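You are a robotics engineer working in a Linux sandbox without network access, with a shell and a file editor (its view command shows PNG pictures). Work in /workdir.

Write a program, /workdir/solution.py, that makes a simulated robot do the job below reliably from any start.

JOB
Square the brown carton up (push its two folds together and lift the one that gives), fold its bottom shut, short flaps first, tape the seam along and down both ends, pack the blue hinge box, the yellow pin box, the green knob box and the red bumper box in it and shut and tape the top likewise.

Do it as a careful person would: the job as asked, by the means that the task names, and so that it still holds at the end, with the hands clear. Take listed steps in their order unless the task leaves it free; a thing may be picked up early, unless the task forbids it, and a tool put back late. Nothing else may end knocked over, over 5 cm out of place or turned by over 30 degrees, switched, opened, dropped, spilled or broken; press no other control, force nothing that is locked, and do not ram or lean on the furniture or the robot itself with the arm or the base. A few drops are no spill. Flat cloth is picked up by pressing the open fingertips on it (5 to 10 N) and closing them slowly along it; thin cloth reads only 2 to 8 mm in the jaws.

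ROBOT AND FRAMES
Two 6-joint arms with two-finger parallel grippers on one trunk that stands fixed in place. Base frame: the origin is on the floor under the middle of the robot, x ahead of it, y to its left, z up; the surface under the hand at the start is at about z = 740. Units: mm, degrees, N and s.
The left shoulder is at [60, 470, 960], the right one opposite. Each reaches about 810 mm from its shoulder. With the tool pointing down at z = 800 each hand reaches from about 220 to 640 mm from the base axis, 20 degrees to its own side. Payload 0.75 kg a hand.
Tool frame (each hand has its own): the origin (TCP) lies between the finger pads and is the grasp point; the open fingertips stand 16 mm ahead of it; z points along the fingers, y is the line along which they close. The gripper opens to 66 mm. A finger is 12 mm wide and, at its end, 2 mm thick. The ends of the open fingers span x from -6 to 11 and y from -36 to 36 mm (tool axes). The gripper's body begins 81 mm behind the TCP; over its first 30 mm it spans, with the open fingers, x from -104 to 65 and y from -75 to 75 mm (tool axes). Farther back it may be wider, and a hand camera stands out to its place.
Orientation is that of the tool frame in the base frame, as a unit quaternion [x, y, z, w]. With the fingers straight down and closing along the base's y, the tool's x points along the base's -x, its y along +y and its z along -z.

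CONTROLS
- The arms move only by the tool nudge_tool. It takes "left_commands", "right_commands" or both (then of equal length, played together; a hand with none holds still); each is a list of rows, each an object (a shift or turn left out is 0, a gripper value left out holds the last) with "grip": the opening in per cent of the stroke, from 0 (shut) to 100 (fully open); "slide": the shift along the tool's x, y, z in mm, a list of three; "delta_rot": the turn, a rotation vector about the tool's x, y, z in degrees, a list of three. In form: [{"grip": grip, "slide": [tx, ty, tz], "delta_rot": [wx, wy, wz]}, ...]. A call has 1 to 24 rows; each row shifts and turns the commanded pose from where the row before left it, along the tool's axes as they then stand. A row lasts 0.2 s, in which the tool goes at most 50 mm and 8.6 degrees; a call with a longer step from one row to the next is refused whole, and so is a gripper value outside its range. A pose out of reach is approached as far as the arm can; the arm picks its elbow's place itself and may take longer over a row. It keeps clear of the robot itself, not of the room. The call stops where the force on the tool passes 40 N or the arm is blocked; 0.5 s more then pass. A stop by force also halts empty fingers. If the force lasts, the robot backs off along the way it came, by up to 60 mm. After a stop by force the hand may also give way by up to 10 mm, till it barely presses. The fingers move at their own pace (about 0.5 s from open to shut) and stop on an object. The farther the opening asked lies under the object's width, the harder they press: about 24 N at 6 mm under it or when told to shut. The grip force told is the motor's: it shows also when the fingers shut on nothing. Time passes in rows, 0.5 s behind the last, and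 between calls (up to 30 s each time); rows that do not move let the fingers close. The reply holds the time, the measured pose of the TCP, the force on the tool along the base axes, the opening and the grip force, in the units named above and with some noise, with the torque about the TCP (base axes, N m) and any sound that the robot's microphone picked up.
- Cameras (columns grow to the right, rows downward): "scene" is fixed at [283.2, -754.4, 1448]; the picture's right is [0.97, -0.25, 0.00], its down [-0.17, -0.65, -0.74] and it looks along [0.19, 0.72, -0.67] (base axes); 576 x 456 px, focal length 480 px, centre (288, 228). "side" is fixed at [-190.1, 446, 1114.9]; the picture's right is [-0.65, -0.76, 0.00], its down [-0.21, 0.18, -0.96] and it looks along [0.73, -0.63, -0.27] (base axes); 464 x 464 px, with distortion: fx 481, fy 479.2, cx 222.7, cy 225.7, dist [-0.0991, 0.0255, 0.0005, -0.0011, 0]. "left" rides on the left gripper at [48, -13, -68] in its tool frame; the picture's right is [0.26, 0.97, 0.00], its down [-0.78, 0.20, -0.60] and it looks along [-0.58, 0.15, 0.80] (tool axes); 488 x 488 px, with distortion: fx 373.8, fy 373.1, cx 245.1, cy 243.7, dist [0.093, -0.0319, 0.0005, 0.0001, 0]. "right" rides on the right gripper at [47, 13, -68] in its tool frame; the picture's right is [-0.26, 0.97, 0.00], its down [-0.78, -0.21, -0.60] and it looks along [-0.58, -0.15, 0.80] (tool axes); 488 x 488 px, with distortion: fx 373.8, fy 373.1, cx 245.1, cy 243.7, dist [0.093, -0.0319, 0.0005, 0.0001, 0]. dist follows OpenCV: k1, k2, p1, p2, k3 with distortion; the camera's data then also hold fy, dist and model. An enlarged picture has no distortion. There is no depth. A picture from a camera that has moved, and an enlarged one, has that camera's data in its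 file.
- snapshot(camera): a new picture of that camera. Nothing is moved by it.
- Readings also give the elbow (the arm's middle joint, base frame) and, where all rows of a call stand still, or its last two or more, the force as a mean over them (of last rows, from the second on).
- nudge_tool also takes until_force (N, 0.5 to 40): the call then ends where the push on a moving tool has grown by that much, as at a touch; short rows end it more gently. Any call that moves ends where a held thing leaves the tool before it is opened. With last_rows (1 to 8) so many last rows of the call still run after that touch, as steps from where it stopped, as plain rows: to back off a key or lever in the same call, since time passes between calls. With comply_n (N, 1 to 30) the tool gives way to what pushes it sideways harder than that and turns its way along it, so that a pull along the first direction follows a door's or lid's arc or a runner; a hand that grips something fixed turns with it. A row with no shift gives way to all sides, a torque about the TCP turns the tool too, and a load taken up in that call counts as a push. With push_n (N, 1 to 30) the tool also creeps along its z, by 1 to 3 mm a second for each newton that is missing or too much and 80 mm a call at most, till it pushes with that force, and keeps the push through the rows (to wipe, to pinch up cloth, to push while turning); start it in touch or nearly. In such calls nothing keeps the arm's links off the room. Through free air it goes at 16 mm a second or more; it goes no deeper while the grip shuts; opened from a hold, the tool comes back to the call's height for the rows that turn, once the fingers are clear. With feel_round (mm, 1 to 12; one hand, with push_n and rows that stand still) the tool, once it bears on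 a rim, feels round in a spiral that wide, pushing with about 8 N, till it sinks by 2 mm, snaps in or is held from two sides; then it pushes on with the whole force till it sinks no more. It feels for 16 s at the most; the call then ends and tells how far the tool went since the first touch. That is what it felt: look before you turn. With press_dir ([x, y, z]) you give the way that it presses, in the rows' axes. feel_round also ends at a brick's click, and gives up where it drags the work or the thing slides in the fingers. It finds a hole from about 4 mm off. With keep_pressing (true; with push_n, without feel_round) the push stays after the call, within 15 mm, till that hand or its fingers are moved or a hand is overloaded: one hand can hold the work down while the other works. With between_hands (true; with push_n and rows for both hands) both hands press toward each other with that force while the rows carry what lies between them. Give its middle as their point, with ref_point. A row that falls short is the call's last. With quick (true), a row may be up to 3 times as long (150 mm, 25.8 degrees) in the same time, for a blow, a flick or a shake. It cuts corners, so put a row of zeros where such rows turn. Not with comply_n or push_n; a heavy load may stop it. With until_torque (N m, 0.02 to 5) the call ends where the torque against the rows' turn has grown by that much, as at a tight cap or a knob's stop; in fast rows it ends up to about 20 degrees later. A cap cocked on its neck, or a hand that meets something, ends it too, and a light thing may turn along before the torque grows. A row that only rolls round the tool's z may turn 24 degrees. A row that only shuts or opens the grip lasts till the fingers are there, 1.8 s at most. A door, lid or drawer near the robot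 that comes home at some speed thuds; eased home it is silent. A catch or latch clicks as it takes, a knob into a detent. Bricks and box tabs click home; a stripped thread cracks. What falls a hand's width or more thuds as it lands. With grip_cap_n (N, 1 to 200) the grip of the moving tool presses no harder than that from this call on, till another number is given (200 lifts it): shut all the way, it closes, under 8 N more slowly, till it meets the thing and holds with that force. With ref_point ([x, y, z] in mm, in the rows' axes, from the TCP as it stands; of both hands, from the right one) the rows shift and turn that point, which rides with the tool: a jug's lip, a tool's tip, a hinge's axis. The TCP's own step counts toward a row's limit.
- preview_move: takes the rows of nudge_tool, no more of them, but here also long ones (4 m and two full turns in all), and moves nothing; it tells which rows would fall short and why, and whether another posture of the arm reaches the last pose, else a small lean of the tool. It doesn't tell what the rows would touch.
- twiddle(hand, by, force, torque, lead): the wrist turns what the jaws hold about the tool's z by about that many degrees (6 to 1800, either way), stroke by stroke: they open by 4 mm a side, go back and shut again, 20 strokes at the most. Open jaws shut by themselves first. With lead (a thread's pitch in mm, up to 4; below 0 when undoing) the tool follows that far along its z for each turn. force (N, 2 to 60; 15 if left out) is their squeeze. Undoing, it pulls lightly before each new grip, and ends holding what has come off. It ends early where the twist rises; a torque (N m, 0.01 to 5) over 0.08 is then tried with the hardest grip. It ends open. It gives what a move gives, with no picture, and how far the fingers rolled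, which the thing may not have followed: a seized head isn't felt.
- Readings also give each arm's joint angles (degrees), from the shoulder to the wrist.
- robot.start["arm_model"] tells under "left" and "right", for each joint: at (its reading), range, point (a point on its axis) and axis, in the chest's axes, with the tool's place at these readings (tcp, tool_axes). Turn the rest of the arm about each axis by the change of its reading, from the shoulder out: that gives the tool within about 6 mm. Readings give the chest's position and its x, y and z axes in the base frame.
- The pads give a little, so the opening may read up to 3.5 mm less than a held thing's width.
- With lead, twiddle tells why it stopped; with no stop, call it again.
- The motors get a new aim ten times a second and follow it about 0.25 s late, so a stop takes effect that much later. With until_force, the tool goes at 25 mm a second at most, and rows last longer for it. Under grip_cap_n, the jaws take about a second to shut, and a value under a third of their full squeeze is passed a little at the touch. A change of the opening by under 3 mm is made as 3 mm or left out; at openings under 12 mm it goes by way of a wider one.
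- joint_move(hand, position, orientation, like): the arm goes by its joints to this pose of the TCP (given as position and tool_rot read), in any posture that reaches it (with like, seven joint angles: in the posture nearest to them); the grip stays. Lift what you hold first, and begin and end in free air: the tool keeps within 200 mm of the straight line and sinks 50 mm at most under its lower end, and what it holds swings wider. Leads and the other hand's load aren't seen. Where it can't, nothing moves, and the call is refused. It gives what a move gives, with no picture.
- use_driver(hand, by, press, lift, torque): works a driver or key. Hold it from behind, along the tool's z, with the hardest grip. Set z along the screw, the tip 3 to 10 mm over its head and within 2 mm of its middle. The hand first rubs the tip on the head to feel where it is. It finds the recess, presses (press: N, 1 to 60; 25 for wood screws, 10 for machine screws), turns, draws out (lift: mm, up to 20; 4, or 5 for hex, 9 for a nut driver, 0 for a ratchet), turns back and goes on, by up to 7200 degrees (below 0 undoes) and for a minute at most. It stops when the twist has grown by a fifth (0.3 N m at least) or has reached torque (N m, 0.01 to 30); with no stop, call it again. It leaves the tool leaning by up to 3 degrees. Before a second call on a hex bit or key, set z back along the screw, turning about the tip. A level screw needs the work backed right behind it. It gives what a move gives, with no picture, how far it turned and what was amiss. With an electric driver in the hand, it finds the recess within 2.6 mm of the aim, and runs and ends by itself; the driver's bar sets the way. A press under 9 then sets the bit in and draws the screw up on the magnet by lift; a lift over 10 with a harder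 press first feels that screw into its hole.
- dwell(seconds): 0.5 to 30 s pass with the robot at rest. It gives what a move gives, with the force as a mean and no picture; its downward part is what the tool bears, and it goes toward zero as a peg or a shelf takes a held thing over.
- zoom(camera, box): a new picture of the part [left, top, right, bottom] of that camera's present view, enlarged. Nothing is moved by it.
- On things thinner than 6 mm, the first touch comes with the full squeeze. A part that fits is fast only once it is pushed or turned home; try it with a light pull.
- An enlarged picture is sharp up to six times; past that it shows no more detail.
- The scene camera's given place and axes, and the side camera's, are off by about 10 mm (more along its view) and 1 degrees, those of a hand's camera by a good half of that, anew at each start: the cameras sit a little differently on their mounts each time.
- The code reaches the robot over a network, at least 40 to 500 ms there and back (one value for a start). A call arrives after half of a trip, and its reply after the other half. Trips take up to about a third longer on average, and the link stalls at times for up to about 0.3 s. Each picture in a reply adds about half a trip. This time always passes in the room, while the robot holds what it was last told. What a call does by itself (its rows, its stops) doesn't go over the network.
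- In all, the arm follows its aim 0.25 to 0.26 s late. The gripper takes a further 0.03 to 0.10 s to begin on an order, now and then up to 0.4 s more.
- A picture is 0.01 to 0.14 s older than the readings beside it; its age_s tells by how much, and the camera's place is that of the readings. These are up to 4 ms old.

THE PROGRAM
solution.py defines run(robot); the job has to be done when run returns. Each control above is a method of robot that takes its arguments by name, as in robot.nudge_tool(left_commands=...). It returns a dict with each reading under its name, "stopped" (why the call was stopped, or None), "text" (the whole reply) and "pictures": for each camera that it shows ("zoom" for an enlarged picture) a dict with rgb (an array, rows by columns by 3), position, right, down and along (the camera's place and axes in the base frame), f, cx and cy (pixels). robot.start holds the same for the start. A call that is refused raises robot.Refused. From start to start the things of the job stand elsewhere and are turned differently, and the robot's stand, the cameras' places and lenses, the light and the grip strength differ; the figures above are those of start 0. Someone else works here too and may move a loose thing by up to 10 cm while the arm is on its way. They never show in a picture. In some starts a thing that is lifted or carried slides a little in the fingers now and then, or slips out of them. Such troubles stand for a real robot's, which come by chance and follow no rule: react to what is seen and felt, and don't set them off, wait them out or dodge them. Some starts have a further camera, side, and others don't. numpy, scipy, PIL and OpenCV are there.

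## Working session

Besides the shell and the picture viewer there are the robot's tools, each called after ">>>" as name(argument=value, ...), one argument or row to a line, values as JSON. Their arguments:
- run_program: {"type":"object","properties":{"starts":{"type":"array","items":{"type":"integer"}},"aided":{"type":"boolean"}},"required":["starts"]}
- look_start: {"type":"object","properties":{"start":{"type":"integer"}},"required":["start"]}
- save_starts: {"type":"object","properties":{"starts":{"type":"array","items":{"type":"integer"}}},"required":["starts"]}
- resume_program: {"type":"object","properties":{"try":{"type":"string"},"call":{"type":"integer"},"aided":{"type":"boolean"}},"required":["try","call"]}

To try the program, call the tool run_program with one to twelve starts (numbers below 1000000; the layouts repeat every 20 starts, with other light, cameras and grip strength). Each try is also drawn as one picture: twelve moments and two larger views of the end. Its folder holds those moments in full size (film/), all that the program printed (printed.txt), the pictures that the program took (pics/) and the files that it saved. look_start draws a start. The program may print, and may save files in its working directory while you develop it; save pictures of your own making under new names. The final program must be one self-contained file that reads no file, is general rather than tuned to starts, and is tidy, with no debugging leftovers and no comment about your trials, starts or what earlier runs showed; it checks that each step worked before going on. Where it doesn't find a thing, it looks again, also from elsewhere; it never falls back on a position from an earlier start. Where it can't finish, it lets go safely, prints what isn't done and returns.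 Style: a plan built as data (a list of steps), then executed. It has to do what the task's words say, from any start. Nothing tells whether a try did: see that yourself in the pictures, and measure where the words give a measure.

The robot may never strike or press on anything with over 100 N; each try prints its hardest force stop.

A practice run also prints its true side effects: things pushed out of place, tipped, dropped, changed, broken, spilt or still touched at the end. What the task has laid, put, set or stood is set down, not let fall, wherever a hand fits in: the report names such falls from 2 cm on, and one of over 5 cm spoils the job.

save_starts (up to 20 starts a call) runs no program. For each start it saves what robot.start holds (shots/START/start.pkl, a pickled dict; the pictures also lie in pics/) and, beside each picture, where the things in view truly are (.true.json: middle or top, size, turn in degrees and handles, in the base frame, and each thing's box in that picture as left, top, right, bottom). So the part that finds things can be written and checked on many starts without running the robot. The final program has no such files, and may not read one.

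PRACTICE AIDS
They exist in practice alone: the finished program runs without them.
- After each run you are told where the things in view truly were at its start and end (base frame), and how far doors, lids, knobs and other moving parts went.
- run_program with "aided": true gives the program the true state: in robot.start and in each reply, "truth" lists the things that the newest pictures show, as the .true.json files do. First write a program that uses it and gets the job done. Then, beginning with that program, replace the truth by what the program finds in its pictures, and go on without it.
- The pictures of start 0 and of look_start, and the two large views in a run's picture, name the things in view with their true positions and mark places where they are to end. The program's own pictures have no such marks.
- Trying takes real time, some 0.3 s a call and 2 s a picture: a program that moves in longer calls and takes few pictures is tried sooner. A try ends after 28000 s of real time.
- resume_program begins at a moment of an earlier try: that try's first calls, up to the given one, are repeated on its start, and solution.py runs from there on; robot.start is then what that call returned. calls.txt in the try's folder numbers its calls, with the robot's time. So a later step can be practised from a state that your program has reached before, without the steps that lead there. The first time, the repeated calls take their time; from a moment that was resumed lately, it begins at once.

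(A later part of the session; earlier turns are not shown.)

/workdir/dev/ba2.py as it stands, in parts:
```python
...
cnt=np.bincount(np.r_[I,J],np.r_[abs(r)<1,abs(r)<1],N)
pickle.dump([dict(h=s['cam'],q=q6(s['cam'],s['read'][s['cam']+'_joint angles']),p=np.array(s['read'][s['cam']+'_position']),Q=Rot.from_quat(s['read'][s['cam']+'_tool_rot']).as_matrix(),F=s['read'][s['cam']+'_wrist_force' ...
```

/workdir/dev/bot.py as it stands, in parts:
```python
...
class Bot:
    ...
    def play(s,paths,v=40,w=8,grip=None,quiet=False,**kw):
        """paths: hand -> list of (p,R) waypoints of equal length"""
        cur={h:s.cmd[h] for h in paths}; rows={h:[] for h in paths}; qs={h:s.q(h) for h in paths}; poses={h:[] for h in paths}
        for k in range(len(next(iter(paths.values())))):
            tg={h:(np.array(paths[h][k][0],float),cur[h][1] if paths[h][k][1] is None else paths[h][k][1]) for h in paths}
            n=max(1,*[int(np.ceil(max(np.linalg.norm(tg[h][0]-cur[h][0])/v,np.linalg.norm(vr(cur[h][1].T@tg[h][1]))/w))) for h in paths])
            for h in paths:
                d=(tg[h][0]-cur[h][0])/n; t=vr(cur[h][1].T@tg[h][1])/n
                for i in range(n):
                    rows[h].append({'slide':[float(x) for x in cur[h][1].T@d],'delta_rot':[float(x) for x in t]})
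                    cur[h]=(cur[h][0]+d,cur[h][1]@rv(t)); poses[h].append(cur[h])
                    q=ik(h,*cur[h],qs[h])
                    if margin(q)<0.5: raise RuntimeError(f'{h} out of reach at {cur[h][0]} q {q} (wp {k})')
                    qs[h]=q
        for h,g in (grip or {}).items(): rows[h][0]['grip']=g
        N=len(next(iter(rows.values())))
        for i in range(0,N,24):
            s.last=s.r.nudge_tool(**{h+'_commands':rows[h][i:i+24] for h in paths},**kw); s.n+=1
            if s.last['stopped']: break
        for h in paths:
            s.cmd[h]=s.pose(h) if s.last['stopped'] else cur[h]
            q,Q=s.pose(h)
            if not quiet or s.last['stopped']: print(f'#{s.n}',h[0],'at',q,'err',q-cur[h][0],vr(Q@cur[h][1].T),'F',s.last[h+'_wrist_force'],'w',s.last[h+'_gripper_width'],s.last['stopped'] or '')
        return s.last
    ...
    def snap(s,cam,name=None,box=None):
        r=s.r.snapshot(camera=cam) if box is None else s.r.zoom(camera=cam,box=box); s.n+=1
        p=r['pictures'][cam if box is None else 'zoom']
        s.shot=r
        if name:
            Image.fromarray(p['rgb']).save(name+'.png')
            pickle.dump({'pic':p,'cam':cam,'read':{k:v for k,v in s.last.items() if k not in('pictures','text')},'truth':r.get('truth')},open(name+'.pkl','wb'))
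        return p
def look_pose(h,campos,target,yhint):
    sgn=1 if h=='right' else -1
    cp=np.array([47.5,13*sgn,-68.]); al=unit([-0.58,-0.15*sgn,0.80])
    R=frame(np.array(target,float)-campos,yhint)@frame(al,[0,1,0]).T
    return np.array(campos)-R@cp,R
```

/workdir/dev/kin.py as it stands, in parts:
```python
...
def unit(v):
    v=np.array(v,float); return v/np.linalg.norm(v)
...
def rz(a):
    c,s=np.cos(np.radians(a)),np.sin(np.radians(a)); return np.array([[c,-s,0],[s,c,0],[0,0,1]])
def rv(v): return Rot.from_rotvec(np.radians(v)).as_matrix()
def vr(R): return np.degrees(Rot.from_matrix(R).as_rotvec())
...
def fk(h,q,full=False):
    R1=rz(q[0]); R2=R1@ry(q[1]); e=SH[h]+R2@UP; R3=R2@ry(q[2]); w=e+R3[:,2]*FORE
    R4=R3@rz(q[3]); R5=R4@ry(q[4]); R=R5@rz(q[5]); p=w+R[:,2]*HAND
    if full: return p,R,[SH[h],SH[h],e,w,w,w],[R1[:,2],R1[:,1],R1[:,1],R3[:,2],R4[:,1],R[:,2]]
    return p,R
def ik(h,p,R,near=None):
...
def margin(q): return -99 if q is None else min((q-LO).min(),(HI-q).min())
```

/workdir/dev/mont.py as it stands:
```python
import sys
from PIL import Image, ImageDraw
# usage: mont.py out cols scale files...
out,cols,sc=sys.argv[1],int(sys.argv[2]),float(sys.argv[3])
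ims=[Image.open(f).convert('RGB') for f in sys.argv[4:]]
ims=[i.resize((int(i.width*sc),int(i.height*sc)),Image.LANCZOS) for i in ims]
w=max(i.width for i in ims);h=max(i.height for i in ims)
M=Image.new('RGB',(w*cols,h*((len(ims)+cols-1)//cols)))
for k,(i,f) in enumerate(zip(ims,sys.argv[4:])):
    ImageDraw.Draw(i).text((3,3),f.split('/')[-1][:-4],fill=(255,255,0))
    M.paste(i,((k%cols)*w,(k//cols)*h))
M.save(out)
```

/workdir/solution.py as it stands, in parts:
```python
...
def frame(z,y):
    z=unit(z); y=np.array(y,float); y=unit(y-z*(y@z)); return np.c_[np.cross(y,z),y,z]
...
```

>>> run_program(
  starts=[17],
)

```text
start 17: the program ran to its end; ended at 28 s after 23 calls; force stops 0; side effects: none; picture: runs/007_start17/film.png
truly, at the start (base frame, mm): brown carton middle [440.0, -150.0, 742.0], turned -90.0 degrees; blue hinge box middle [395.0, 180.0, 769.0], turned -90.0 degrees; brown carton inside top [395.0, -150.0, 828.0], turned -90.0 degrees; yellow pin box middle [395.0, 65.0, 764.0], turned -90.0 degrees; green knob box middle [485.0, 180.0, 769.0], turned -90.0 degrees; red bumper box middle [485.0, 65.0, 761.0], turned -90.0 degrees; spares board middle [440.0, 125.0, 744.0], turned -90.0 degrees; brown carton left bottom flap middle [350.0, -115.0, 749.0], turned to 0.0 degrees (shut 90.0, open 0.0); brown carton front bottom flap middle [346.0, -150.0, 742.0], turned to 0.0 degrees (shut 90.0, open 0.0); brown carton left wall middle [440.0, -115.0, 749.0], turned to 2.0 degrees (shut 90.0, open 0.0); brown carton back bottom flap middle [346.0, -320.0, 752.0], turned to 0.0 degrees (shut 90.0, open 0.0); brown carton back wall middle [440.0, -320.0, 752.0], turned to 178.0 degrees (shut 90.0, open 0.0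); brown carton right bottom flap middle [350.0, -355.0, 745.0], turned to -0.0 degrees (shut 90.0, open 0.0); brown carton left top flap middle [530.0, -115.0, 749.0], turned to 0.0 degrees (shut 90.0, open 0.0); brown carton front top flap middle [534.0, -150.0, 742.0], turned to 0.0 degrees (shut 90.0, open 0.0); brown carton right wall middle [440.0, -355.0, 745.0], turned to 2.0 degrees (shut 90.0, open 0.0)
truly, at the end (base frame, mm): brown carton middle [440.0, -150.0, 742.0], turned -90.0 degrees; blue hinge box middle [395.0, 180.0, 769.0], turned -90.0 degrees; brown carton inside top [395.0, -150.0, 828.0], turned -90.0 degrees; yellow pin box middle [395.0, 65.0, 764.0], turned -90.0 degrees; green knob box middle [485.0, 180.0, 769.0], turned -90.0 degrees; red bumper box middle [485.0, 65.0, 761.0], turned -90.0 degrees; brown carton left bottom flap middle [350.0, -115.0, 749.0], turned to 0.0 degrees (shut 90.0, open 0.0); brown carton front bottom flap middle [346.0, -150.0, 742.0], turned to 0.0 degrees (shut 90.0, open 0.0); brown carton left wall middle [440.0, -115.0, 749.0], turned to 2.0 degrees (shut 90.0, open 0.0); brown carton left top flap middle [530.0, -115.0, 749.0], turned to 0.0 degrees (shut 90.0, open 0.0); brown carton front top flap middle [534.0, -150.0, 742.0], turned to 0.0 degrees (shut 90.0, open 0.0); spares board middle [440.0, 125.0, 744.0], turned -90.0 degrees; brown carton back bottom flap middle [346.0, -320.0, 752.0], turned to 0.0 degrees (shut 90.0, open 0.0); brown carton back wall middle [440.0, -320.0, 752.0], turned to 178.0 degrees (shut 90.0, open 0.0); brown carton right bottom flap middle [350.0, -355.0, 745.0], turned to -0.0 degrees (shut 90.0, open 0.0); brown carton right wall middle [440.0, -355.0,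 745.0], turned to 2.0 degrees (shut 90.0, open 0.0)
truly, parts that move: brown carton left bottom flap turns from 90 (shut) to 0 (open) degrees: 0 at the start, 0 to 0 on the way, 0 at the end; brown carton front bottom flap turns from 90 (shut) to 0 (open) degrees: 0 at the start, 0 to 0 on the way, 0 at the end; brown carton left wall turns from 90 (shut) to 0 (open) degrees: 2 at the start, 2 to 2 on the way, 2 at the end; brown carton back bottom flap turns from 90 (shut) to 0 (open) degrees: 0 at the start, 0 to 0 on the way, 0 at the end; brown carton back wall turns from 90 (shut) to 0 (open) degrees: 178 at the start, 178 to 178 on the way, 178 at the end; brown carton right bottom flap turns from 90 (shut) to 0 (open) degrees: -0 at the start, -0 to -0 on the way, -0 at the end; brown carton left top flap turns from 90 (shut) to 0 (open) degrees: 0 at the start, 0 to 0 on the way, 0 at the end; brown carton front top flap turns from 90 (shut) to 0 (open) degrees: 0 at the start, 0 to 0 on the way, 0 at the end
#1 l at [ 300.9  298.3 1050.2] err [ 0.9 -1.7  0.2] [-0.2  0.1  0.3] F [4.2, -4.5, 2.4] w 66.0 
#1 r at [ 375.6 -297.3  951.6] err [-4.4  2.7  1.6] [0.1 0.5 0. ] F [5.5, 4.5, 1.1] w 66.0 
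#2 r grip 66.0 0.1
#4 r grip 50.0 0.2
#6 r grip 33.0 0.1
#8 r grip 17.1 0.0
#10 r grip 0.0 20.4
#12 r grip 65.9 0.0
#13 r at [347.1 -82.5 980.7] err [-2.9 -2.5  0.7] [-0.2  0.1  0.2] F [-5.2, -8.7, -2.7] w 65.9 
[-27.5   0.8 103.3 -56.6  66.6  90.8]
#15 r at [347.7 -81.4 981.1] err [-2.3 -1.4  1.1] [-0.2  0.1  0.1] F [-5.8, -7.7, -1.9] w 65.9 
#17 r at [348.9 -80.  980.8] err [-1.1  0.   0.8] [-0.3  0.2 -0.5] F [-7.4, -8.2, -2.8] w 65.9 
#19 r grip 0.0 17.7
#21 r at [349.1 -80.2 978.7] err [-0.9 -0.2 -1.3] [-0.4  0.3  0.6] F [-4.2, -5.3, -2.5] w 0.0
```

```bash
cd /workdir; python3 dev/mont.py tmp/a.png 4 1 runs/007_start17/{g100,g50,g25,g0,v0,v90,v90c,v-45c}.png
```

```text
(no output)
```

View /workdir/tmp/a.png

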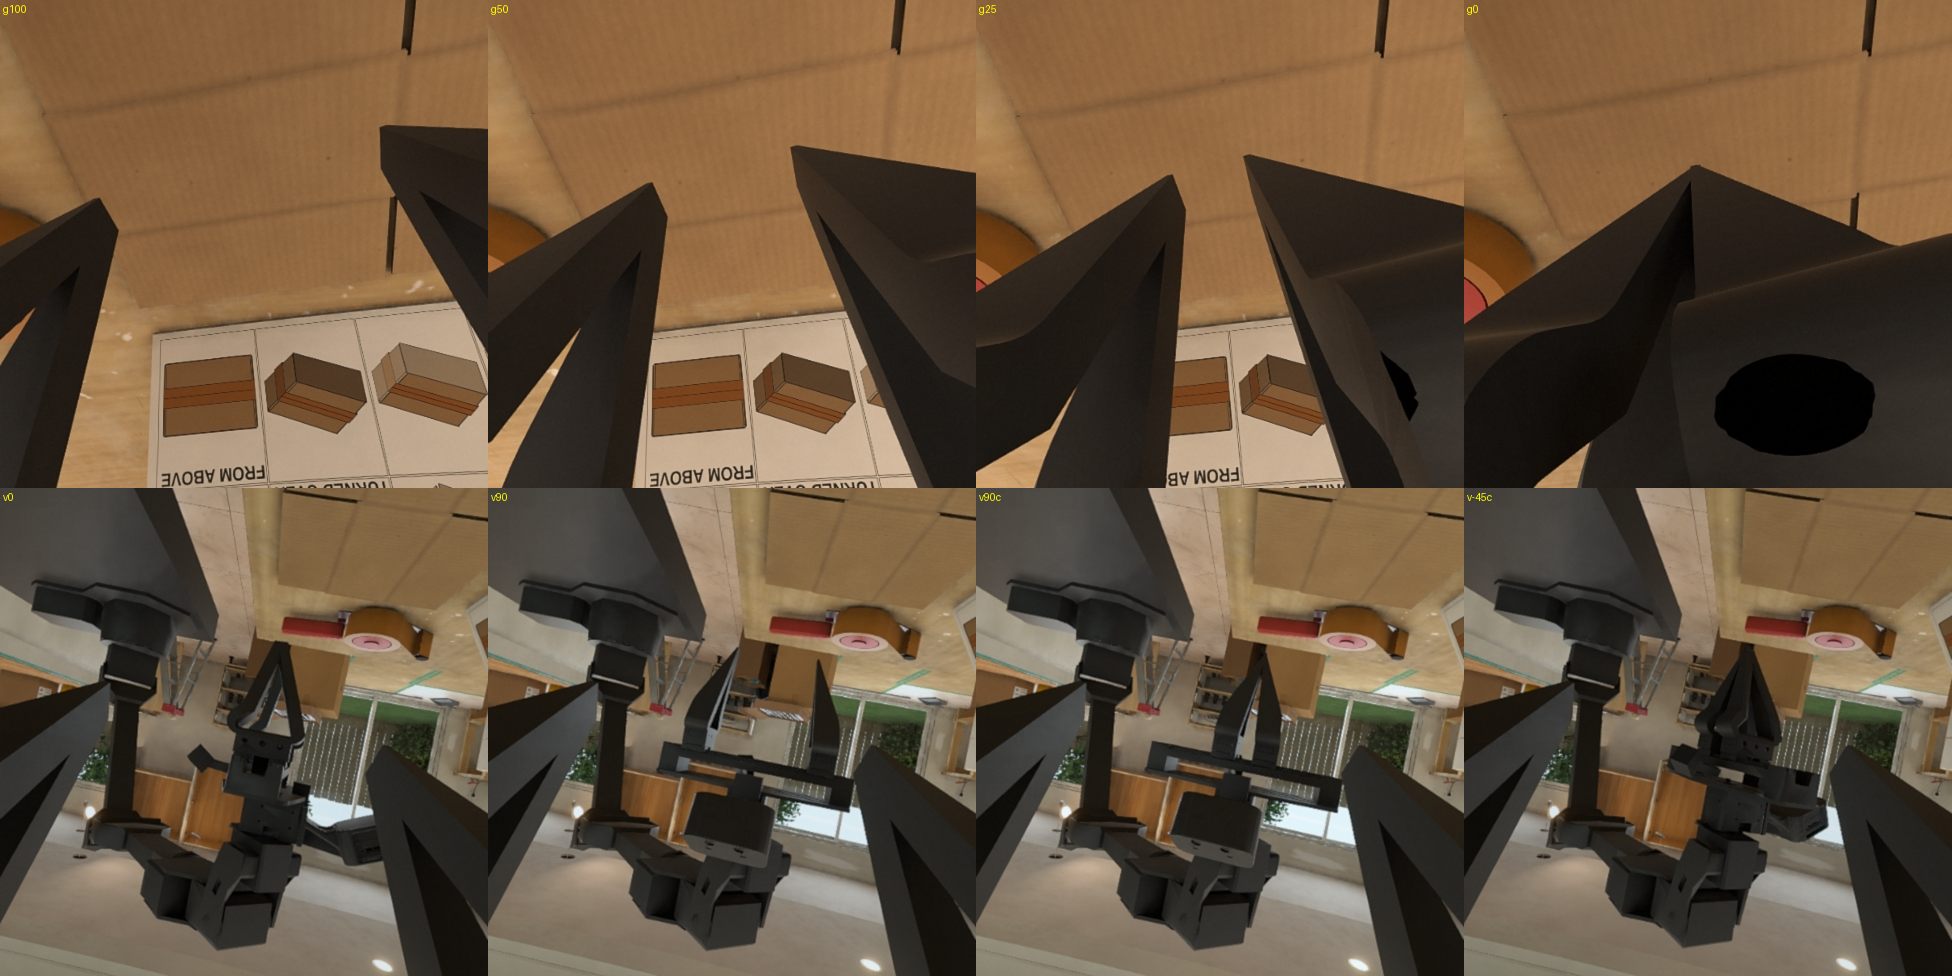

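```bash
cd /workdir; cat > dev/fing.py <<'E'
import sys,pickle,glob,cv2; sys.path.insert(0,'dev')
from kin import *
from scipy.optimize import least_squares
from scipy.ndimage import map_coordinates
from PIL import Image
np.set_printoptions(precision=2)
V=[]
def add(p,h,read,key,rgb=None):
    Q=Rot.from_quat(read[h+'_tool_rot']).as_matrix(); t=np.array(read[h+'_position'])
    R=Rot.from_matrix(np.c_[p['right'],p['down'],p['along']]).as_matrix()
    g=np.log(cv2.GaussianBlur((p['rgb'] if rgb is None else rgb)[...,0].astype(np.float32),(0,0),.7)+25)
    V.append(dict(p=p,h=h,c=Q.T@(p['position']-t),R=Q.T@R,w=66*read[h+'_gripper_width']/66 if read[h+'_gripper_width']<64 else 66,key=key,g=g))
for i in range(20):
    s=pickle.load(open(f'shots/{i}/start.pkl','rb'))
    for h in('left','right'): add(s['pictures'][h],h,s,(i,h))
for g in(100,75,50,25):
    s=pickle.load(open(f'runs/007_start17/g{g}.pkl','rb')); add(s['pic'],'right',s['read'],(17,'right'))
keys=sorted({v['key'] for v in V})
def proj(v,m,X):
    Y=(X-v['c']-m[:3])@(rv(m[3:])@v['R']); xy=Y[:,:2]/Y[:,2:]; p=v['p']; r2=(xy**2).sum(1)[:,None]
    return xy*(1+p['dist'][0]*r2+p['dist'][1]*r2**2)*[p['f'],p['fy']]+[p['cx'],p['cy']]
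f0=np.array([6,-6,16,-22,0,19,14,2.,0])
def edges(f,w):
    A=np.array([f[0],f[8],f[2]]);B=np.array([f[1],f[8],f[2]]);C=np.array([f[3],f[4],-30]);A2=np.array([f[0],f[7],f[2]]);D=np.array([f[5],f[6],-20])
    P=[];T=[];Sg=[]
    for s in(1,-1):
        for a,b,ts in((C,B,np.linspace(.05,.9,14)),(B,A,np.linspace(.25,.75,5)),(A2,D,np.linspace(.08,.95,14))):
            for t in ts:
                P.append((a+(b-a)*t+[0,w/2,0])*[1,s,1]);T.append(unit(b-a)*[1,s,1]);Sg.append(s)
    return np.array(P),np.array(T),np.array(Sg)
x=np.r_[f0,np.zeros(6*len(keys))]
for it,rad in enumerate((40,30,20,10,5,3,3)):
    obs=[]
    for v in V:
        m=x[9:].reshape(-1,6)[keys.index(v['key'])]; P,T,Sg=edges(x[:9],v['w'])
        u=proj(v,m,P); t=proj(v,m,P+T*.1)-u; t/=np.linalg.norm(t,axis=1)[:,None]; n=np.c_[t[:,1],-t[:,0]]*Sg[:,None]
        o=np.arange(-rad,rad+.1,.25); S=u[:,None]+o[None,:,None]*n[:,None]
        pr=map_coordinates(v['g'],[S[...,1],S[...,0]],order=1,mode='nearest'); pr=np.exp(pr) if rad<4 else pr; d=pr[:,6:]-pr[:,:-6]; k=d.argmax(1)
        e=u+o[3:-3][k][:,None]*n; ok=(d.max(1)>(.15 if rad>4 else 12))&(e>3).all(1)&(e<484).all(1)
        obs.append((e,n,ok))
    def res(x):
        out=[]
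        for v,(e,n,ok) in zip(V,obs):
            m=x[9:].reshape(-1,6)[keys.index(v['key'])]
            out.append(((proj(v,m,edges(x[:9],v['w'])[0])-e)*n).sum(1)[ok])
        return out
    def full(x): return np.r_[np.concatenate(res(x))/max(.5,rad/6),(x[9:].reshape(-1,6)/[5,5,5,.6,.6,.6]).ravel(),(x[:9]-f0)/5]
    import scipy.sparse as sp
    rows=np.concatenate([np.full(ok.sum(),keys.index(v['key'])) for v,(e,n,ok) in zip(V,obs)])
    Sp=np.zeros((len(full(x)),len(x)),bool); Sp[:,:9]=1
    for j in range(6): Sp[np.arange(len(rows)),9+rows*6+j]=1
    Sp[len(rows)+np.arange(len(x)-9),9+np.arange(len(x)-9)]=1
    x=least_squares(full,x,jac_sparsity=Sp,loss='soft_l1',max_nfev=12,x_scale='jac',tr_options={'atol':1e-10,'btol':1e-10}).x
    print(rad,x[:9],np.median(abs(np.concatenate(res(x)))),len(rows))
m=x[9:].reshape(-1,6); print(m.mean(0),m.std(0))
for k in((17,'left'),(17,'right'),(5,'left'),(5,'right')): print(k,m[keys.index(k)])
print(np.array([np.median(abs(r)) for r in res(x)]))
ims=[]
for v in (V[0],V[1],V[35],V[-2]):
    im=v['p']['rgb'].copy()
    for u in proj(v,m[keys.index(v['key'])],edges(x[:9],v['w'])[0]): cv2.circle(im,tuple(np.round(u).astype(int).tolist()),1,(0,255,0),-1)
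    ims.append(im)
Image.fromarray(np.hstack(ims)).save('tmp/a.png')
E
time python3 dev/fing.py
```

```text
40 [  7.06  -1.49  16.97 -18.63   4.04  15.83  16.89   4.03   0.44] 1.0428293086429419 2366
30 [  7.1   -1.79  17.15 -18.49   4.4   15.72  16.2    3.03   0.11] 0.47713939702347435 2418
20 [  7.13  -2.56  16.61 -19.72   4.66  14.56  17.28   1.47  -0.13] 0.24575433348122283 2459
10 [  7.09  -2.68  16.87 -19.89   4.71  14.48  17.78   1.66  -0.1 ] 0.14213900934550155 2428
5 [  7.16  -2.61  16.47 -19.86   4.72  14.4   17.81   1.61  -0.14] 0.11762381790179093 2393
3 [  7.22  -2.68  16.46 -19.83   4.63  14.44  17.75   1.54  -0.2 ] 0.11561512840964064 2401
3 [  7.22  -2.66  16.42 -19.79   4.61  14.44  17.72   1.58  -0.22] 0.06756339299010078 2406
[ 0.24 -0.28 -0.06 -0.03 -0.   -0.14] [4.29 3.61 5.9  0.38 0.3  0.51]
(17, 'left') [ 6.36 -2.29 10.84  0.19  0.45 -0.31]
(17, 'right') [-4.95  0.47  5.33  0.28  0.02  0.43]
(5, 'left') [-2.09  2.33 -1.52 -0.66 -0.32 -0.1 ]
(5, 'right') [ 2.57 -0.41  9.91  0.01  0.1   0.39]
[0.04 0.03 0.06 0.04 0.08 0.05 0.08 0.07 0.04 0.21 0.09 0.1  0.05 0.27 0.04 0.07 0.03 0.06 0.06 0.32 0.07 0.07 0.04 0.05 0.05 0.03 0.04 0.05 0.03 0.05 0.07 0.05 0.09 0.04 0.06 0.27 0.08 0.09 0.06
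 0.03 0.48 0.24 0.44 0.24]
real	0m29.444s
user	0m29.091s
sys	0m0.189s
```

View /workdir/tmp/a.png

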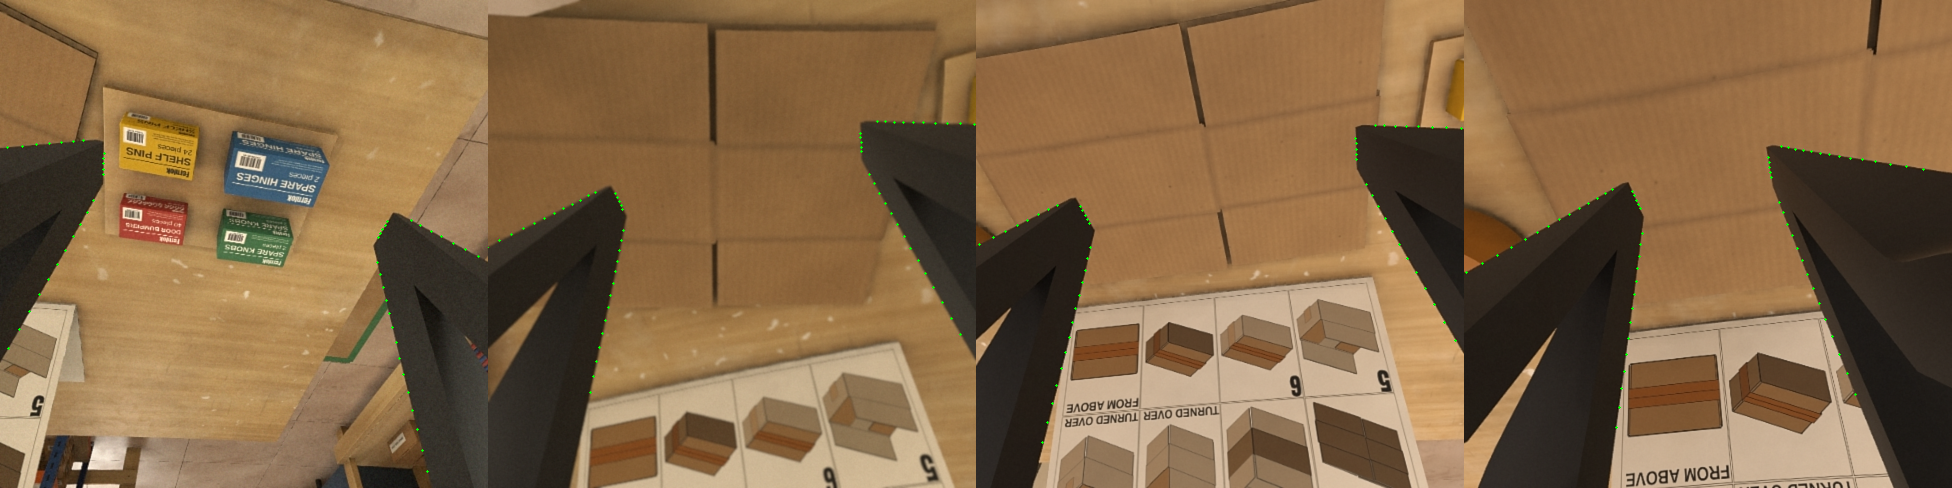

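```bash
cd /workdir; cat > dev/design.py <<'E'
import sys; sys.path.insert(0,'dev')
from kin import *
exec(open('dev/bot.py').read())
rng=np.random.default_rng(0)
def cam(h,q,y):
    p,R=fk(h,q+y[:6]); return p+R@(np.array([47,13 if h=='right' else -13,-68])+y[6:9]),R@rv(y[9:])
cands=[]
for h in('left','right'):
    k=0
    while k<400:
        c=np.array([rng.uniform(180,520),rng.uniform(-520,0) if h=='right' else rng.uniform(-50,400),rng.uniform(980,1250)])
        t=np.array([rng.uniform(520,660),rng.uniform(-300,-60) if h=='right' else rng.uniform(-150,100),770])
        if not 300<np.linalg.norm(c-t)<560: continue
        p,R=look_pose(h,c,t,rz(rng.uniform(-120,120))@[0,1,0]); q=ik(h,p,R)
        if margin(q)<8 or p[2]<930 or p[0]>520 or abs(q[3])>85 or R[2,2]>-0.45 or q[4]<25 or abs(q[5])>150: continue
        c0,R0=cam(h,q,np.zeros(12)); Jm=np.zeros((6,31)); o=7 if h=='left' else 19
        for j in range(12):
            c1,R1=cam(h,q,np.eye(12)[j]*.01); Jm[:,o+j]=np.r_[c1-c0,vr(R1@R0.T)]/.01
        d=c0-[400,0,900]
        Jm[:3,:3]=np.eye(3); Jm[:3,3:6]=np.array([np.cross(e,d) for e in np.eye(3)]).T*np.pi/180; Jm[3:,3:6]=np.eye(3); Jm[:3,6]=d/100
        Jm/=np.array([.8]*3+[.12]*3)[:,None]
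        cands.append((h,q,Jm.T@Jm,p)); k+=1
sig=np.r_[[100]*7,[1,1,1,3,3,5,1,1,1,.3,.3,.3]*2]
T=[]
for h,q,_,p in cands[::20]:
    o=7 if h=='left' else 19; Jm=np.zeros((3,31))
    for j in range(6): Jm[:,o+j]=(fk(h,q+np.eye(6)[j]*.01)[0]-p)/.01
    T.append(Jm)
T=np.vstack(T); TT=T.T@T/len(T)*3
sel=list(range(6))+list(range(400,406))
def cost(sel): return np.sqrt(np.trace(np.linalg.solve(np.diag(1/sig**2)+sum(cands[i][2] for i in sel),TT)))
for rep in range(3):
    for k in range(12):
        r=range(400) if k<6 else range(400,800)
        sel[k]=min((i for i in r if i not in sel or i==sel[k]),key=lambda i:cost(sel[:k]+[i]+sel[k+1:]))
    print(cost(sel))
for i in sorted(sel,key=lambda i:(cands[i][0],cands[i][1][5])): print(cands[i][0],np.round(cands[i][1]).astype(int).tolist(),cands[i][3])
E
python3 dev/design.py
```

```text
0.8408292981885622
0.8318659342771846
0.82871362233414
left [-72, 8, 95, 34, 43, -144] [ 289.2    7.9 1038.9]
left [-39, 46, 23, -30, 71, -126] [ 504.3  -19.  1106.1]
left [-80, -21, 134, 50, 73, -8] [ 242.3  266.5 1006.2]
left [1, -8, 125, -64, 71, 17] [ 365.4  303.6 1025.2]
left [1, 39, 70, -52, 100, 43] [509.6 321.5 957.2]
left [-84, 43, 34, 60, 118, 49] [ 257.7   16.5 1094.7]
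right [-20, 11, 106, 42, 90, -64] [ 403.1 -454.5  975.5]
right [65, 42, 59, -58, 103, -53] [ 411.6 -109.1  998.5]
right [71, -19, 136, -56, 80, -8] [ 283.2 -330.6 1014.3]
right [-9, -6, 95, 59, 81, 73] [ 441.5 -359.1 1166.2]
right [53, 55, 27, -18, 109, 76] [427.7 -75.7 937.8]
right [62, -9, 105, -29, 33, 148] [ 322.   -78.8 1124.8]
```

```bash
cd /workdir; mkdir -p src; cat > src/00_head.py <<'E'
"""Erect a flat carton, tape its bottom, pack four boxes and tape its top.

Lengths are in mm and angles in degrees, in the robot's base frame.
"""
import cv2
import numpy as np
from scipy.ndimage import map_coordinates
from scipy.optimize import least_squares
from scipy.spatial.transform import Rotation

HANDS = ("left", "right")
X, Y, Z = np.eye(3)


class Failed(Exception):
    """A step did not work out."""


# ---------------------------------------------------------------- geometry

def vec(*v):
    return np.array(v, float)


def norm(v):
    return float(np.linalg.norm(v))


def unit(v):
    v = np.asarray(v, float)
    return v / np.linalg.norm(v, axis=-1, keepdims=True)


def sin(a):
    return np.sin(np.radians(a))


def cos(a):
    return np.cos(np.radians(a))


def atan2(y, x):
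    return np.degrees(np.arctan2(y, x))


def wrap(a, period=360.0):
    return (a + period / 2) % period - period / 2


def rx(a):
    c, s = cos(a), sin(a)
    return np.array([[1, 0, 0], [0, c, -s], [0, s, c]])


def ry(a):
    c, s = cos(a), sin(a)
    return np.array([[c, 0, s], [0, 1, 0], [-s, 0, c]])


def rz(a):
    c, s = cos(a), sin(a)
    return np.array([[c, -s, 0], [s, c, 0], [0, 0, 1]])


def turn(rotvec):
    return cv2.Rodrigues(np.radians(np.asarray(rotvec, float)))[0]


def turn_of(matrix):
    return np.degrees(Rotation.from_matrix(matrix).as_rotvec())


def axes(z, y=None, x=None):
    """Axes with this z, and y (or x) as near as can be to the one given."""
    z = unit(z)
    x = unit(np.cross(y, z) if x is None else x - z * (z @ x))
    return np.column_stack([x, np.cross(z, x), z])


class Pose:
    """A rigid frame; `pose @ other` chains frames, `pose(points)` maps points."""

    def __init__(self, p=(0, 0, 0), R=None):
        self.p = np.array(p, float)
        self.R = np.eye(3) if R is None else np.array(R, float)

    def __matmul__(self, other):
        return Pose(self(other.p), self.R @ other.R)

    def __call__(self, points):
        return np.asarray(points, float) @ self.R.T + self.p

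    def __add__(self, shift):
        return Pose(self.p + shift, self.R)

    def inv(self):
        return Pose(-self.R.T @ self.p, self.R.T)

    def back(self, distance):
        return self + -distance * self.R[:, 2]

    def turned(self, rotvec, about):
        R = turn(rotvec)
        return Pose(about + R @ (self.p - about), R @ self.R)

    def toward(self, other, share):
        return Pose(self.p + share * (other.p - self.p),
                    self.R @ turn(share * turn_of(self.R.T @ other.R)))

    def gap(self, other):
        return norm(other.p - self.p), norm(turn_of(self.R.T @ other.R))

    @property
    def yaw(self):
        return atan2(self.R[1, 0], self.R[0, 0])


def small_pose(six):
    return Pose(six[:3], turn(six[3:6]))

E
cat > src/10_arm.py <<'E'

# ---------------------------------------------------------------- the robot

class Arm:
    """Kinematics of one arm, with the corrections that calibration finds.

    Joint angles are kept in the right arm's sense; the left arm mirrors them.
    """
    UPPER = vec(59.55, 0, 300)
    FORE, HAND = 300.0, 199.7
    LOW = vec(-175, -104, 2, -175, -105, -175)
    HIGH = vec(175, 70, 178, 175, 126, 175)

    def __init__(self, name, start):
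        self.name = name
        self.side = 1 if name == "left" else -1
        self.mirror = vec(-1, 1, 1, -1, 1, -1) if name == "left" else np.ones(6)
        self.shoulder = vec(*start["arm_model"][name]["point"][1]) + np.round(start["chest position"])
        self.zero = np.zeros(6)
        self.mount = Pose()
        self.given_camera = self.read_pose(start).inv() @ picture_pose(start["pictures"][name])

    def read_pose(self, reply):
        return Pose(reply[self.name + "_position"],
                    Rotation.from_quat(reply[self.name + "_tool_rot"]).as_matrix())

    def read_joints(self, reply):
        coarse = np.delete(reply[self.name + "_joint angles"], 2) * self.mirror
        fine = self.joints(self.read_pose(reply), coarse)
        return coarse if fine is None or np.abs(fine - coarse).max() > 1 else fine

    def links(self, q):
        """Elbow, wrist and tool pose at these joint angles."""
        upper = rz(q[0]) @ ry(q[1])
        fore = upper @ ry(q[2])
        elbow = self.shoulder + upper @ self.UPPER
        wrist = elbow + self.FORE * fore[:, 2]
        R = fore @ rz(q[3]) @ ry(q[4]) @ rz(q[5])
        return elbow, wrist, Pose(wrist + self.HAND * R[:, 2], R)

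    def tool(self, q):
        return self.links(q)[2]

    def joints(self, pose, near=None):
        """Joint angles that give this tool pose, or None if it is too far."""
        w = pose.p - self.HAND * pose.R[:, 2] - self.shoulder
        r, d, a = np.hypot(w[0], w[1]), norm(w), norm(self.UPPER)
        c = (a * a + d * d - self.FORE ** 2) / (2 * a * d)
        if abs(c) > 1:
            return None
        upper = atan2(r, w[2]) - np.degrees(np.arccos(c))
        fore = atan2(r - a * sin(upper), w[2] - a * cos(upper)) % 360
        waist, lift = atan2(w[1], w[0]), upper - atan2(self.UPPER[0], self.UPPER[2])
        M = (rz(waist) @ ry(fore)).T @ pose.R
        bend = np.degrees(np.arccos(np.clip(M[2, 2], -1, 1)))
        both = [vec(waist, lift, fore - lift, atan2(s * M[1, 2], s * M[0, 2]), s * bend,
                    atan2(s * M[2, 1], -s * M[2, 0])) for s in (1, -1)]
        if near is None:
            return both[0]
        return near + min((wrap(q - near) for q in both), key=lambda dq: np.abs(dq).sum())

    def margin(self, q):
        """Degrees left to the nearest joint limit, for true joint angles."""
        if q is None:
            return -99.0
        return min((q - self.zero - self.LOW).min(), (self.HIGH - q + self.zero).min())

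    @property
    def camera(self):
        """The hand camera's true pose in the tool frame."""
        return self.mount @ self.given_camera


def picture_pose(picture):
    R = np.column_stack([picture["right"], picture["down"], picture["along"]])
    return Pose(picture["position"], Rotation.from_matrix(R).as_matrix())


class View:
    """A picture together with the pose and the lens of its camera."""

    def __init__(self, picture, camera):
        self.camera = camera
        self.rgb = picture["rgb"]
        self.given = self.pose = picture_pose(picture)
        self.focal = vec(picture["f"], picture.get("fy", picture["f"]))
        self.centre = vec(picture["cx"], picture["cy"])
        self.dist = np.array(picture.get("dist", np.zeros(5)), float)
        self.joints = self.width = None

    def pixels(self, points, pose=None):
        """Where points show; those behind or far beside the camera land far outside."""
        local = (pose or self.pose).inv()(points)
        xy = local[..., :2] / np.maximum(local[..., 2:], 1e-3)
        r2 = np.minimum((xy ** 2).sum(-1, keepdims=True), 1.5)
        xy = xy * (1 + self.dist[0] * r2 + self.dist[1] * r2 ** 2)
        return np.clip(xy * self.focal + self.centre - 0.5, -1e4, 1e4)

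    def local_rays(self, pixels):
        xy = seen = (np.asarray(pixels, float) + 0.5 - self.centre) / self.focal
        for _ in range(6):
            r2 = (xy ** 2).sum(-1, keepdims=True)
            xy = seen / (1 + self.dist[0] * r2 + self.dist[1] * r2 ** 2)
        return unit(np.concatenate([xy, np.ones_like(xy[..., :1])], -1))

    def on_level(self, pixels, z):
        """The points at height z that show at these pixels."""
        rays = self.local_rays(pixels) @ self.pose.R.T
        return self.pose.p + rays * (z - self.pose.p[2]) / np.minimum(rays[..., 2:], -1e-3)

    def inside(self, pixels, border=3):
        size = vec(*self.rgb.shape[1::-1])
        return ((pixels >= border) & (pixels <= size - 1 - border)).all(-1)


class Rig:
    """Moves the two arms in true (calibrated) coordinates and takes their pictures."""
    STROKE = 66.0

    def __init__(self, robot):
        self.robot = robot
        self.reply = robot.start
        self.arms = {h: Arm(h, robot.start) for h in HANDS}
        self.aim = {h: self.arms[h].read_joints(robot.start) for h in HANDS}

    def joints(self, hand):
        return self.arms[hand].read_joints(self.reply) + self.arms[hand].zero

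    def pose(self, hand):
        return self.arms[hand].tool(self.joints(hand))

    def aimed(self, hand):
        return self.arms[hand].tool(self.aim[hand] + self.arms[hand].zero)

    def force(self, hand):
        return vec(*self.reply[hand + "_wrist_force"])

    def width(self, hand):
        return self.reply[hand + "_gripper_width"]

    def call(self, control, **arguments):
        self.reply = getattr(self.robot, control)(**arguments)
        return self.reply

    def wait(self, seconds=0.5):
        self.call("dwell", seconds=seconds)

    def grip(self, hand, width, **options):
        """Set the opening in mm; returns the opening that the fingers came to."""
        rows = [{"grip": float(np.clip(100 * width / self.STROKE, 0, 100))}]
        self.call("nudge_tool", **{hand + "_commands": rows}, **options)
        return self.width(hand)

    def play(self, tracks, **options):
        """Run equally long lists of true joint angles, a row each; True if not stopped."""
        rows = {}
        for hand, track in tracks.items():
            arm = self.arms[hand]
            poses = [arm.tool(self.aim[hand])] + [arm.tool(q - arm.zero) for q in track]
            steps = [a.inv() @ b for a, b in zip(poses, poses[1:])]
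            rows[hand] = [{"slide": s.p.tolist(), "delta_rot": turn_of(s.R).tolist()} for s in steps]
        count = len(next(iter(rows.values())))
        for first in range(0, count, 24):
            self.call("nudge_tool", **{h + "_commands": r[first:first + 24] for h, r in rows.items()}, **options)
            if self.reply["stopped"]:
                for hand in tracks:
                    self.aim[hand] = self.arms[hand].read_joints(self.reply)
                return False
        for hand, track in tracks.items():
            self.aim[hand] = track[-1] - self.arms[hand].zero
        return True

    def tracks(self, paths, step=35.0, swing=7.0):
        """Joint angles along straight lines through equally many poses for each hand."""
        here = {h: self.aimed(h) for h in paths}
        tracks = {h: [self.aim[h] + self.arms[h].zero] for h in paths}
        for goals in zip(*paths.values()):
            gaps = np.array([here[h].gap(goal) for h, goal in zip(paths, goals)])
            count = max(1, int(np.ceil((gaps / (step, swing)).max())))
            for hand, goal in zip(paths, goals):
                for i in range(1, count + 1):
                    q = self.arms[hand].joints(here[hand].toward(goal, i / count), tracks[hand][-1])
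                    if self.arms[hand].margin(q) < 0.5:
                        raise Failed(f"the {hand} hand cannot reach {goal.p.round()}")
                    tracks[hand].append(q)
                here[hand] = goal
        return {h: track[1:] for h, track in tracks.items()}

    def move_both(self, paths, step=35.0, swing=7.0, **options):
        return self.play(self.tracks(paths, step, swing), **options)

    def move(self, hand, *poses, **options):
        return self.move_both({hand: poses}, **options)

    def swing(self, goals, step=40.0):
        """Go to these true joint angles (a set for each hand), straight in joint space."""
        starts = {h: self.aim[h] + self.arms[h].zero for h in goals}
        count = 1
        for hand, goal in goals.items():
            poses = [self.arms[hand].tool(q) for q in np.linspace(starts[hand], goal, 13)]
            gaps = np.array([a.gap(b) for a, b in zip(poses, poses[1:])])
            count = max(count, int(np.ceil(12 * (gaps / (step, step / 5)).max())))
        return self.play({h: list(np.linspace(starts[h], goal, count + 1)[1:]) for h, goal in goals.items()})

    def settle(self, hand, goal, within=1.5, tries=4):
        """In free air, aim off by what the soft joints fall short, till the tool is at the goal."""
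        for _ in range(tries):
            now, aimed = self.pose(hand), self.aimed(hand)
            distance, angle = now.gap(goal)
            if distance < within and angle < within:
                return
            self.move(hand, Pose(aimed.p + 0.8 * (goal.p - now.p),
                                 turn(0.8 * turn_of(goal.R @ now.R.T)) @ aimed.R))

    def look(self, hand):
        reply = self.call("snapshot", camera=hand)
        view = View(reply["pictures"][hand], hand)
        arm = self.arms[hand]
        view.joints, view.width = arm.read_joints(reply), self.width(hand)
        view.pose = self.true_camera(view, arm.zero, arm.mount)
        return view

    def true_camera(self, view, zero, mount):
        arm = self.arms[view.camera]
        return arm.tool(view.joints + zero) @ mount @ arm.tool(view.joints).inv() @ view.given

E
cat > src/20_calib.py <<'E'

# ---------------------------------------------------------------- calibration

# Postures that show the bench from many sides, in an order that is free to swing through.
SURVEY = {
    "left": [(-80, 38, 34, 60, 118, 49), (-39, 40, 30, -30, 71, -100), (-72, 8, 95, 34, 43, -144),
             (-80, -21, 134, 50, 73, -8), (1, 34, 70, -52, 100, 43), (1, -8, 125, -64, 71, 17)],
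    "right": [(-9, -6, 95, 59, 81, 73), (-20, 8, 106, 42, 90, -64), (71, -19, 136, -56, 80, -8),
              (65, 40, 59, -58, 103, -53), (53, 48, 30, -18, 109, 76), (62, -9, 105, -29, 33, 148)],
}
PARKED = {"left": vec(-15, -25, 115, 0, 85, -15), "right": vec(15, -25, 115, 0, 85, 15)}

# Outline of an open finger as its hand camera sees it, in the tool frame: (from, to, samples).
FINGER_OUTLINE = [((-18.0, 37.4, -27.7), (-3.4, 33.3, 11.8), 14),
                  ((0.8, 32.8, 16.4), (5.8, 32.8, 16.4), 5),
                  ((8.8, 35.9, 13.5), (15.1, 49.9, -18.2), 14)]


def sample(image, pixels):
    return map_coordinates(image, [pixels[..., 1], pixels[..., 0]], order=1, mode="nearest")


def fit_mount(arm, views):
    """How the camera sits on the hand, from where its open fingers show."""
    view = views[0]
    brightest = np.sort([v.rgb[..., 0] for v in views], axis=0)[-2:].mean(0)
    image = np.log(cv2.GaussianBlur(brightest, (0, 0), 0.8) + 25)
    flips = [vec(1, s, 1) for s in (1, -1)]
    points = np.vstack([np.linspace(a, b, n) * f for f in flips for a, b, n in FINGER_OUTLINE])
    along = np.vstack([[unit(np.subtract(b, a)) * f * f[1]] * n for f in flips for a, b, n in FINGER_OUTLINE])
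    six = np.zeros(6)

    def shown(six, points):
        return view.pixels(points, small_pose(six) @ arm.given_camera)

    for reach in (70, 45, 25, 12, 6, 3):
        here = shown(six, points)
        outward = unit(shown(six, points + 0.1 * along) - here)[:, ::-1] * (1, -1)
        offsets = np.arange(-reach, reach + 0.1, 0.25)
        profile = sample(image, here[:, None] + offsets[:, None] * outward[:, None])
        rise = np.exp(profile[:, 6:]) - np.exp(profile[:, :-6]) if reach < 4 else profile[:, 6:] - profile[:, :-6]
        edge = here + offsets[3:-3][rise.argmax(1), None] * outward
        good = view.inside(edge) & (rise.max(1) > 0.15)
        six = least_squares(
            lambda s: np.r_[((shown(s, points) - edge) * outward).sum(1)[good] / max(0.5, reach / 8),
                            s / (6, 6, 6, 0.7, 0.7, 0.7)], six, loss="soft_l1").x
    return six


def match_views(views):
    """Pairs of rays (view, ray, view, ray) that show the same spot."""
    sift = cv2.SIFT_create(1500, contrastThreshold=0.015)
    found = []
    for view in views:
        keys, marks = sift.detectAndCompute(cv2.cvtColor(view.rgb, cv2.COLOR_RGB2GRAY), None)
        found.append((view.local_rays([np.subtract(k.pt, 0.25) for k in keys]),
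                      np.sqrt(marks / marks.sum(1, keepdims=True))))
    pairs = []
    for i, (rays_i, marks_i) in enumerate(found):
        for j, (rays_j, marks_j) in enumerate(found[:i]):
            alike = marks_i @ marks_j.T
            best = np.argpartition(-alike, 1, axis=1)[:, :2]
            unlike = 1 - np.take_along_axis(alike, best, 1)
            good = (unlike[:, 0] < 0.58 * unlike[:, 1]) & (alike.argmax(0)[best[:, 0]] == np.arange(len(best)))
            a, b = rays_i[good], rays_j[best[good, 0]]
            moved = np.linalg.norm(a - b, axis=1) > 0.02
            a, b = a[moved], b[moved]
            if len(a) < 12:
                continue
            _, fits = cv2.findEssentialMat(a[:, :2] / a[:, 2:], b[:, :2] / b[:, 2:], np.eye(3),
                                           cv2.RANSAC, 0.999, 1 / 374)
            if fits is not None and fits.sum() >= 10:
                pairs += [(i, p, j, q) for p, q, ok in zip(a, b, fits[:, 0]) if ok]
    return pairs


def fit_joint_zeros(rig, views):
    """Find the joints' zeros and the cameras' mounts that make all views agree.

    Returns for each hand how many matched spots bear the result out.
    """
    pairs = match_views(views)
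    if not pairs:
        return dict.fromkeys(HANDS, 0)
    first, rays_a, second, rays_b = (np.array(column) for column in zip(*pairs))
    count = len(views)
    prior = np.concatenate([np.r_[np.zeros(6), fit_mount(rig.arms[h], [v for v in views if v.camera == h])]
                            for h in HANDS] + [np.zeros(6 * count)])
    spread = np.r_[[1, 1, 1, 3, 3, 5, 0.8, 0.8, 0.8, 0.3, 0.3, 0.3] * 2, [0.5, 0.5, 0.5, 0.1, 0.1, 0.1] * count]
    state = prior.copy()

    def camera(i, state):
        own = state[12 * HANDS.index(views[i].camera):][:12]
        pose, slack = rig.true_camera(views[i], own[:6], small_pose(own[6:])), state[24 + 6 * i:][:6]
        return Pose(pose.p + slack[:3], turn(slack[3:]) @ pose.R)

    for scale in (30, 20, 10, 10, 5, 3, 2, 1, 1, 0.7, 0.5, 0.5):
        poses = [camera(i, state) for i in range(count)]
        chain = np.zeros((count, 6, len(state)))
        for i, pose in enumerate(poses):
            chain[i, :, 24 + 6 * i:30 + 6 * i] = np.eye(6)
            for k in 12 * HANDS.index(views[i].camera) + np.arange(12):
                other = camera(i, state + 0.01 * (np.arange(len(state)) == k))
                chain[i, :, k] = np.r_[other.p - pose.p, turn_of(other.R @ pose.R.T)] / 0.01
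        places, turns = np.array([p.p for p in poses]), np.array([p.R for p in poses])
        a, b = np.einsum("nij,nj->ni", turns[first], rays_a), np.einsum("nij,nj->ni", turns[second], rays_b)
        base, normal = places[second] - places[first], np.cross(a, b)
        by_a, by_b = np.cross(a, np.cross(b, base)), np.cross(b, np.cross(base, a))
        pixel = np.sqrt((by_a ** 2 + by_b ** 2).sum(1)) / views[0].focal[0]
        miss = (base * normal).sum(1) / pixel
        across = normal - unit(base) * (normal * unit(base)).sum(1, keepdims=True)
        slope = (np.einsum("ni,nik->nk", np.c_[-across, np.radians(by_a)], chain[first])
                 + np.einsum("ni,nik->nk", np.c_[across, np.radians(by_b)], chain[second]))
        weight = 1 / (1 + (miss / scale) ** 2) / scale
        slope *= (weight / pixel)[:, None]
        state -= np.linalg.solve(slope.T @ slope + np.diag(spread ** -2),
                                 slope.T @ (miss * weight) + (state - prior) / spread ** 2)
    for k, hand in enumerate(HANDS):
        rig.arms[hand].zero = state[12 * k:12 * k + 6]
        rig.arms[hand].mount = small_pose(state[12 * k + 6:12 * k + 12])
    for i, view in enumerate(views):
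        view.pose = camera(i, state)
    owners = np.array([v.camera for v in views])[np.r_[first, second]][np.tile(np.abs(miss) < 1, 2)]
    return {h: int((owners == h).sum()) for h in HANDS}


def survey(rig):
    views = []
    for hand in HANDS:
        rig.swing(PARKED)
        for posture in SURVEY[hand]:
            rig.swing({hand: vec(*posture)})
            rig.wait()
            views.append(rig.look(hand))
    rig.swing(PARKED)
    return views

E
cat > dev/devtools.py <<'E'

# ---- development helpers
import os,pickle,hashlib,time
from PIL import Image
np.set_printoptions(precision=1,suppress=True,linewidth=200)
def start_key(robot):
    m=robot.start['pictures']['scene']['position'] if 'scene' in robot.start.get('pictures',{}) else None
    return None if m is None else '_'.join(str(int(round(v))) for v in m)
def save_view(v,name):
    Image.fromarray(v.rgb).save(name+'.png'); pickle.dump(v.__dict__|{'given':(v.given.p,v.given.R),'pose':(v.pose.p,v.pose.R)},open(name+'.pkl','wb'))
def load_view(f):
    d=pickle.load(open(f,'rb')); v=View.__new__(View); v.__dict__.update(d); v.given=Pose(*d['given']); v.pose=Pose(*d['pose']); return v
E
cat > dev/e3.py <<'E'
def run(robot):
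    rig=Rig(robot)
    views=survey(rig)
    t=time.time()
    print(fit_joint_zeros(rig,views),time.time()-t)
    for i,v in enumerate(views): save_view(v,f'cal{i:02d}')
    np.set_printoptions(precision=2)
    for h in HANDS: print(h,rig.arms[h].zero,rig.arms[h].mount.p,turn_of(rig.arms[h].mount.R),rig.pose(h).gap(rig.aimed(h)))
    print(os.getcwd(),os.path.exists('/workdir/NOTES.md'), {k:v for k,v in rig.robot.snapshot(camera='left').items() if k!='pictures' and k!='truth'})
    print(robot.preview_move(left_commands=[{'slide':[0,0,0]}]))
E
cat > dev/mk.sh <<'E'
#!/bin/bash
cd /workdir; cat src/[0-8]*.py dev/devtools.py "$@" > solution.py
E
dev/mk.sh dev/e3.py
```

```text
(no output)
```

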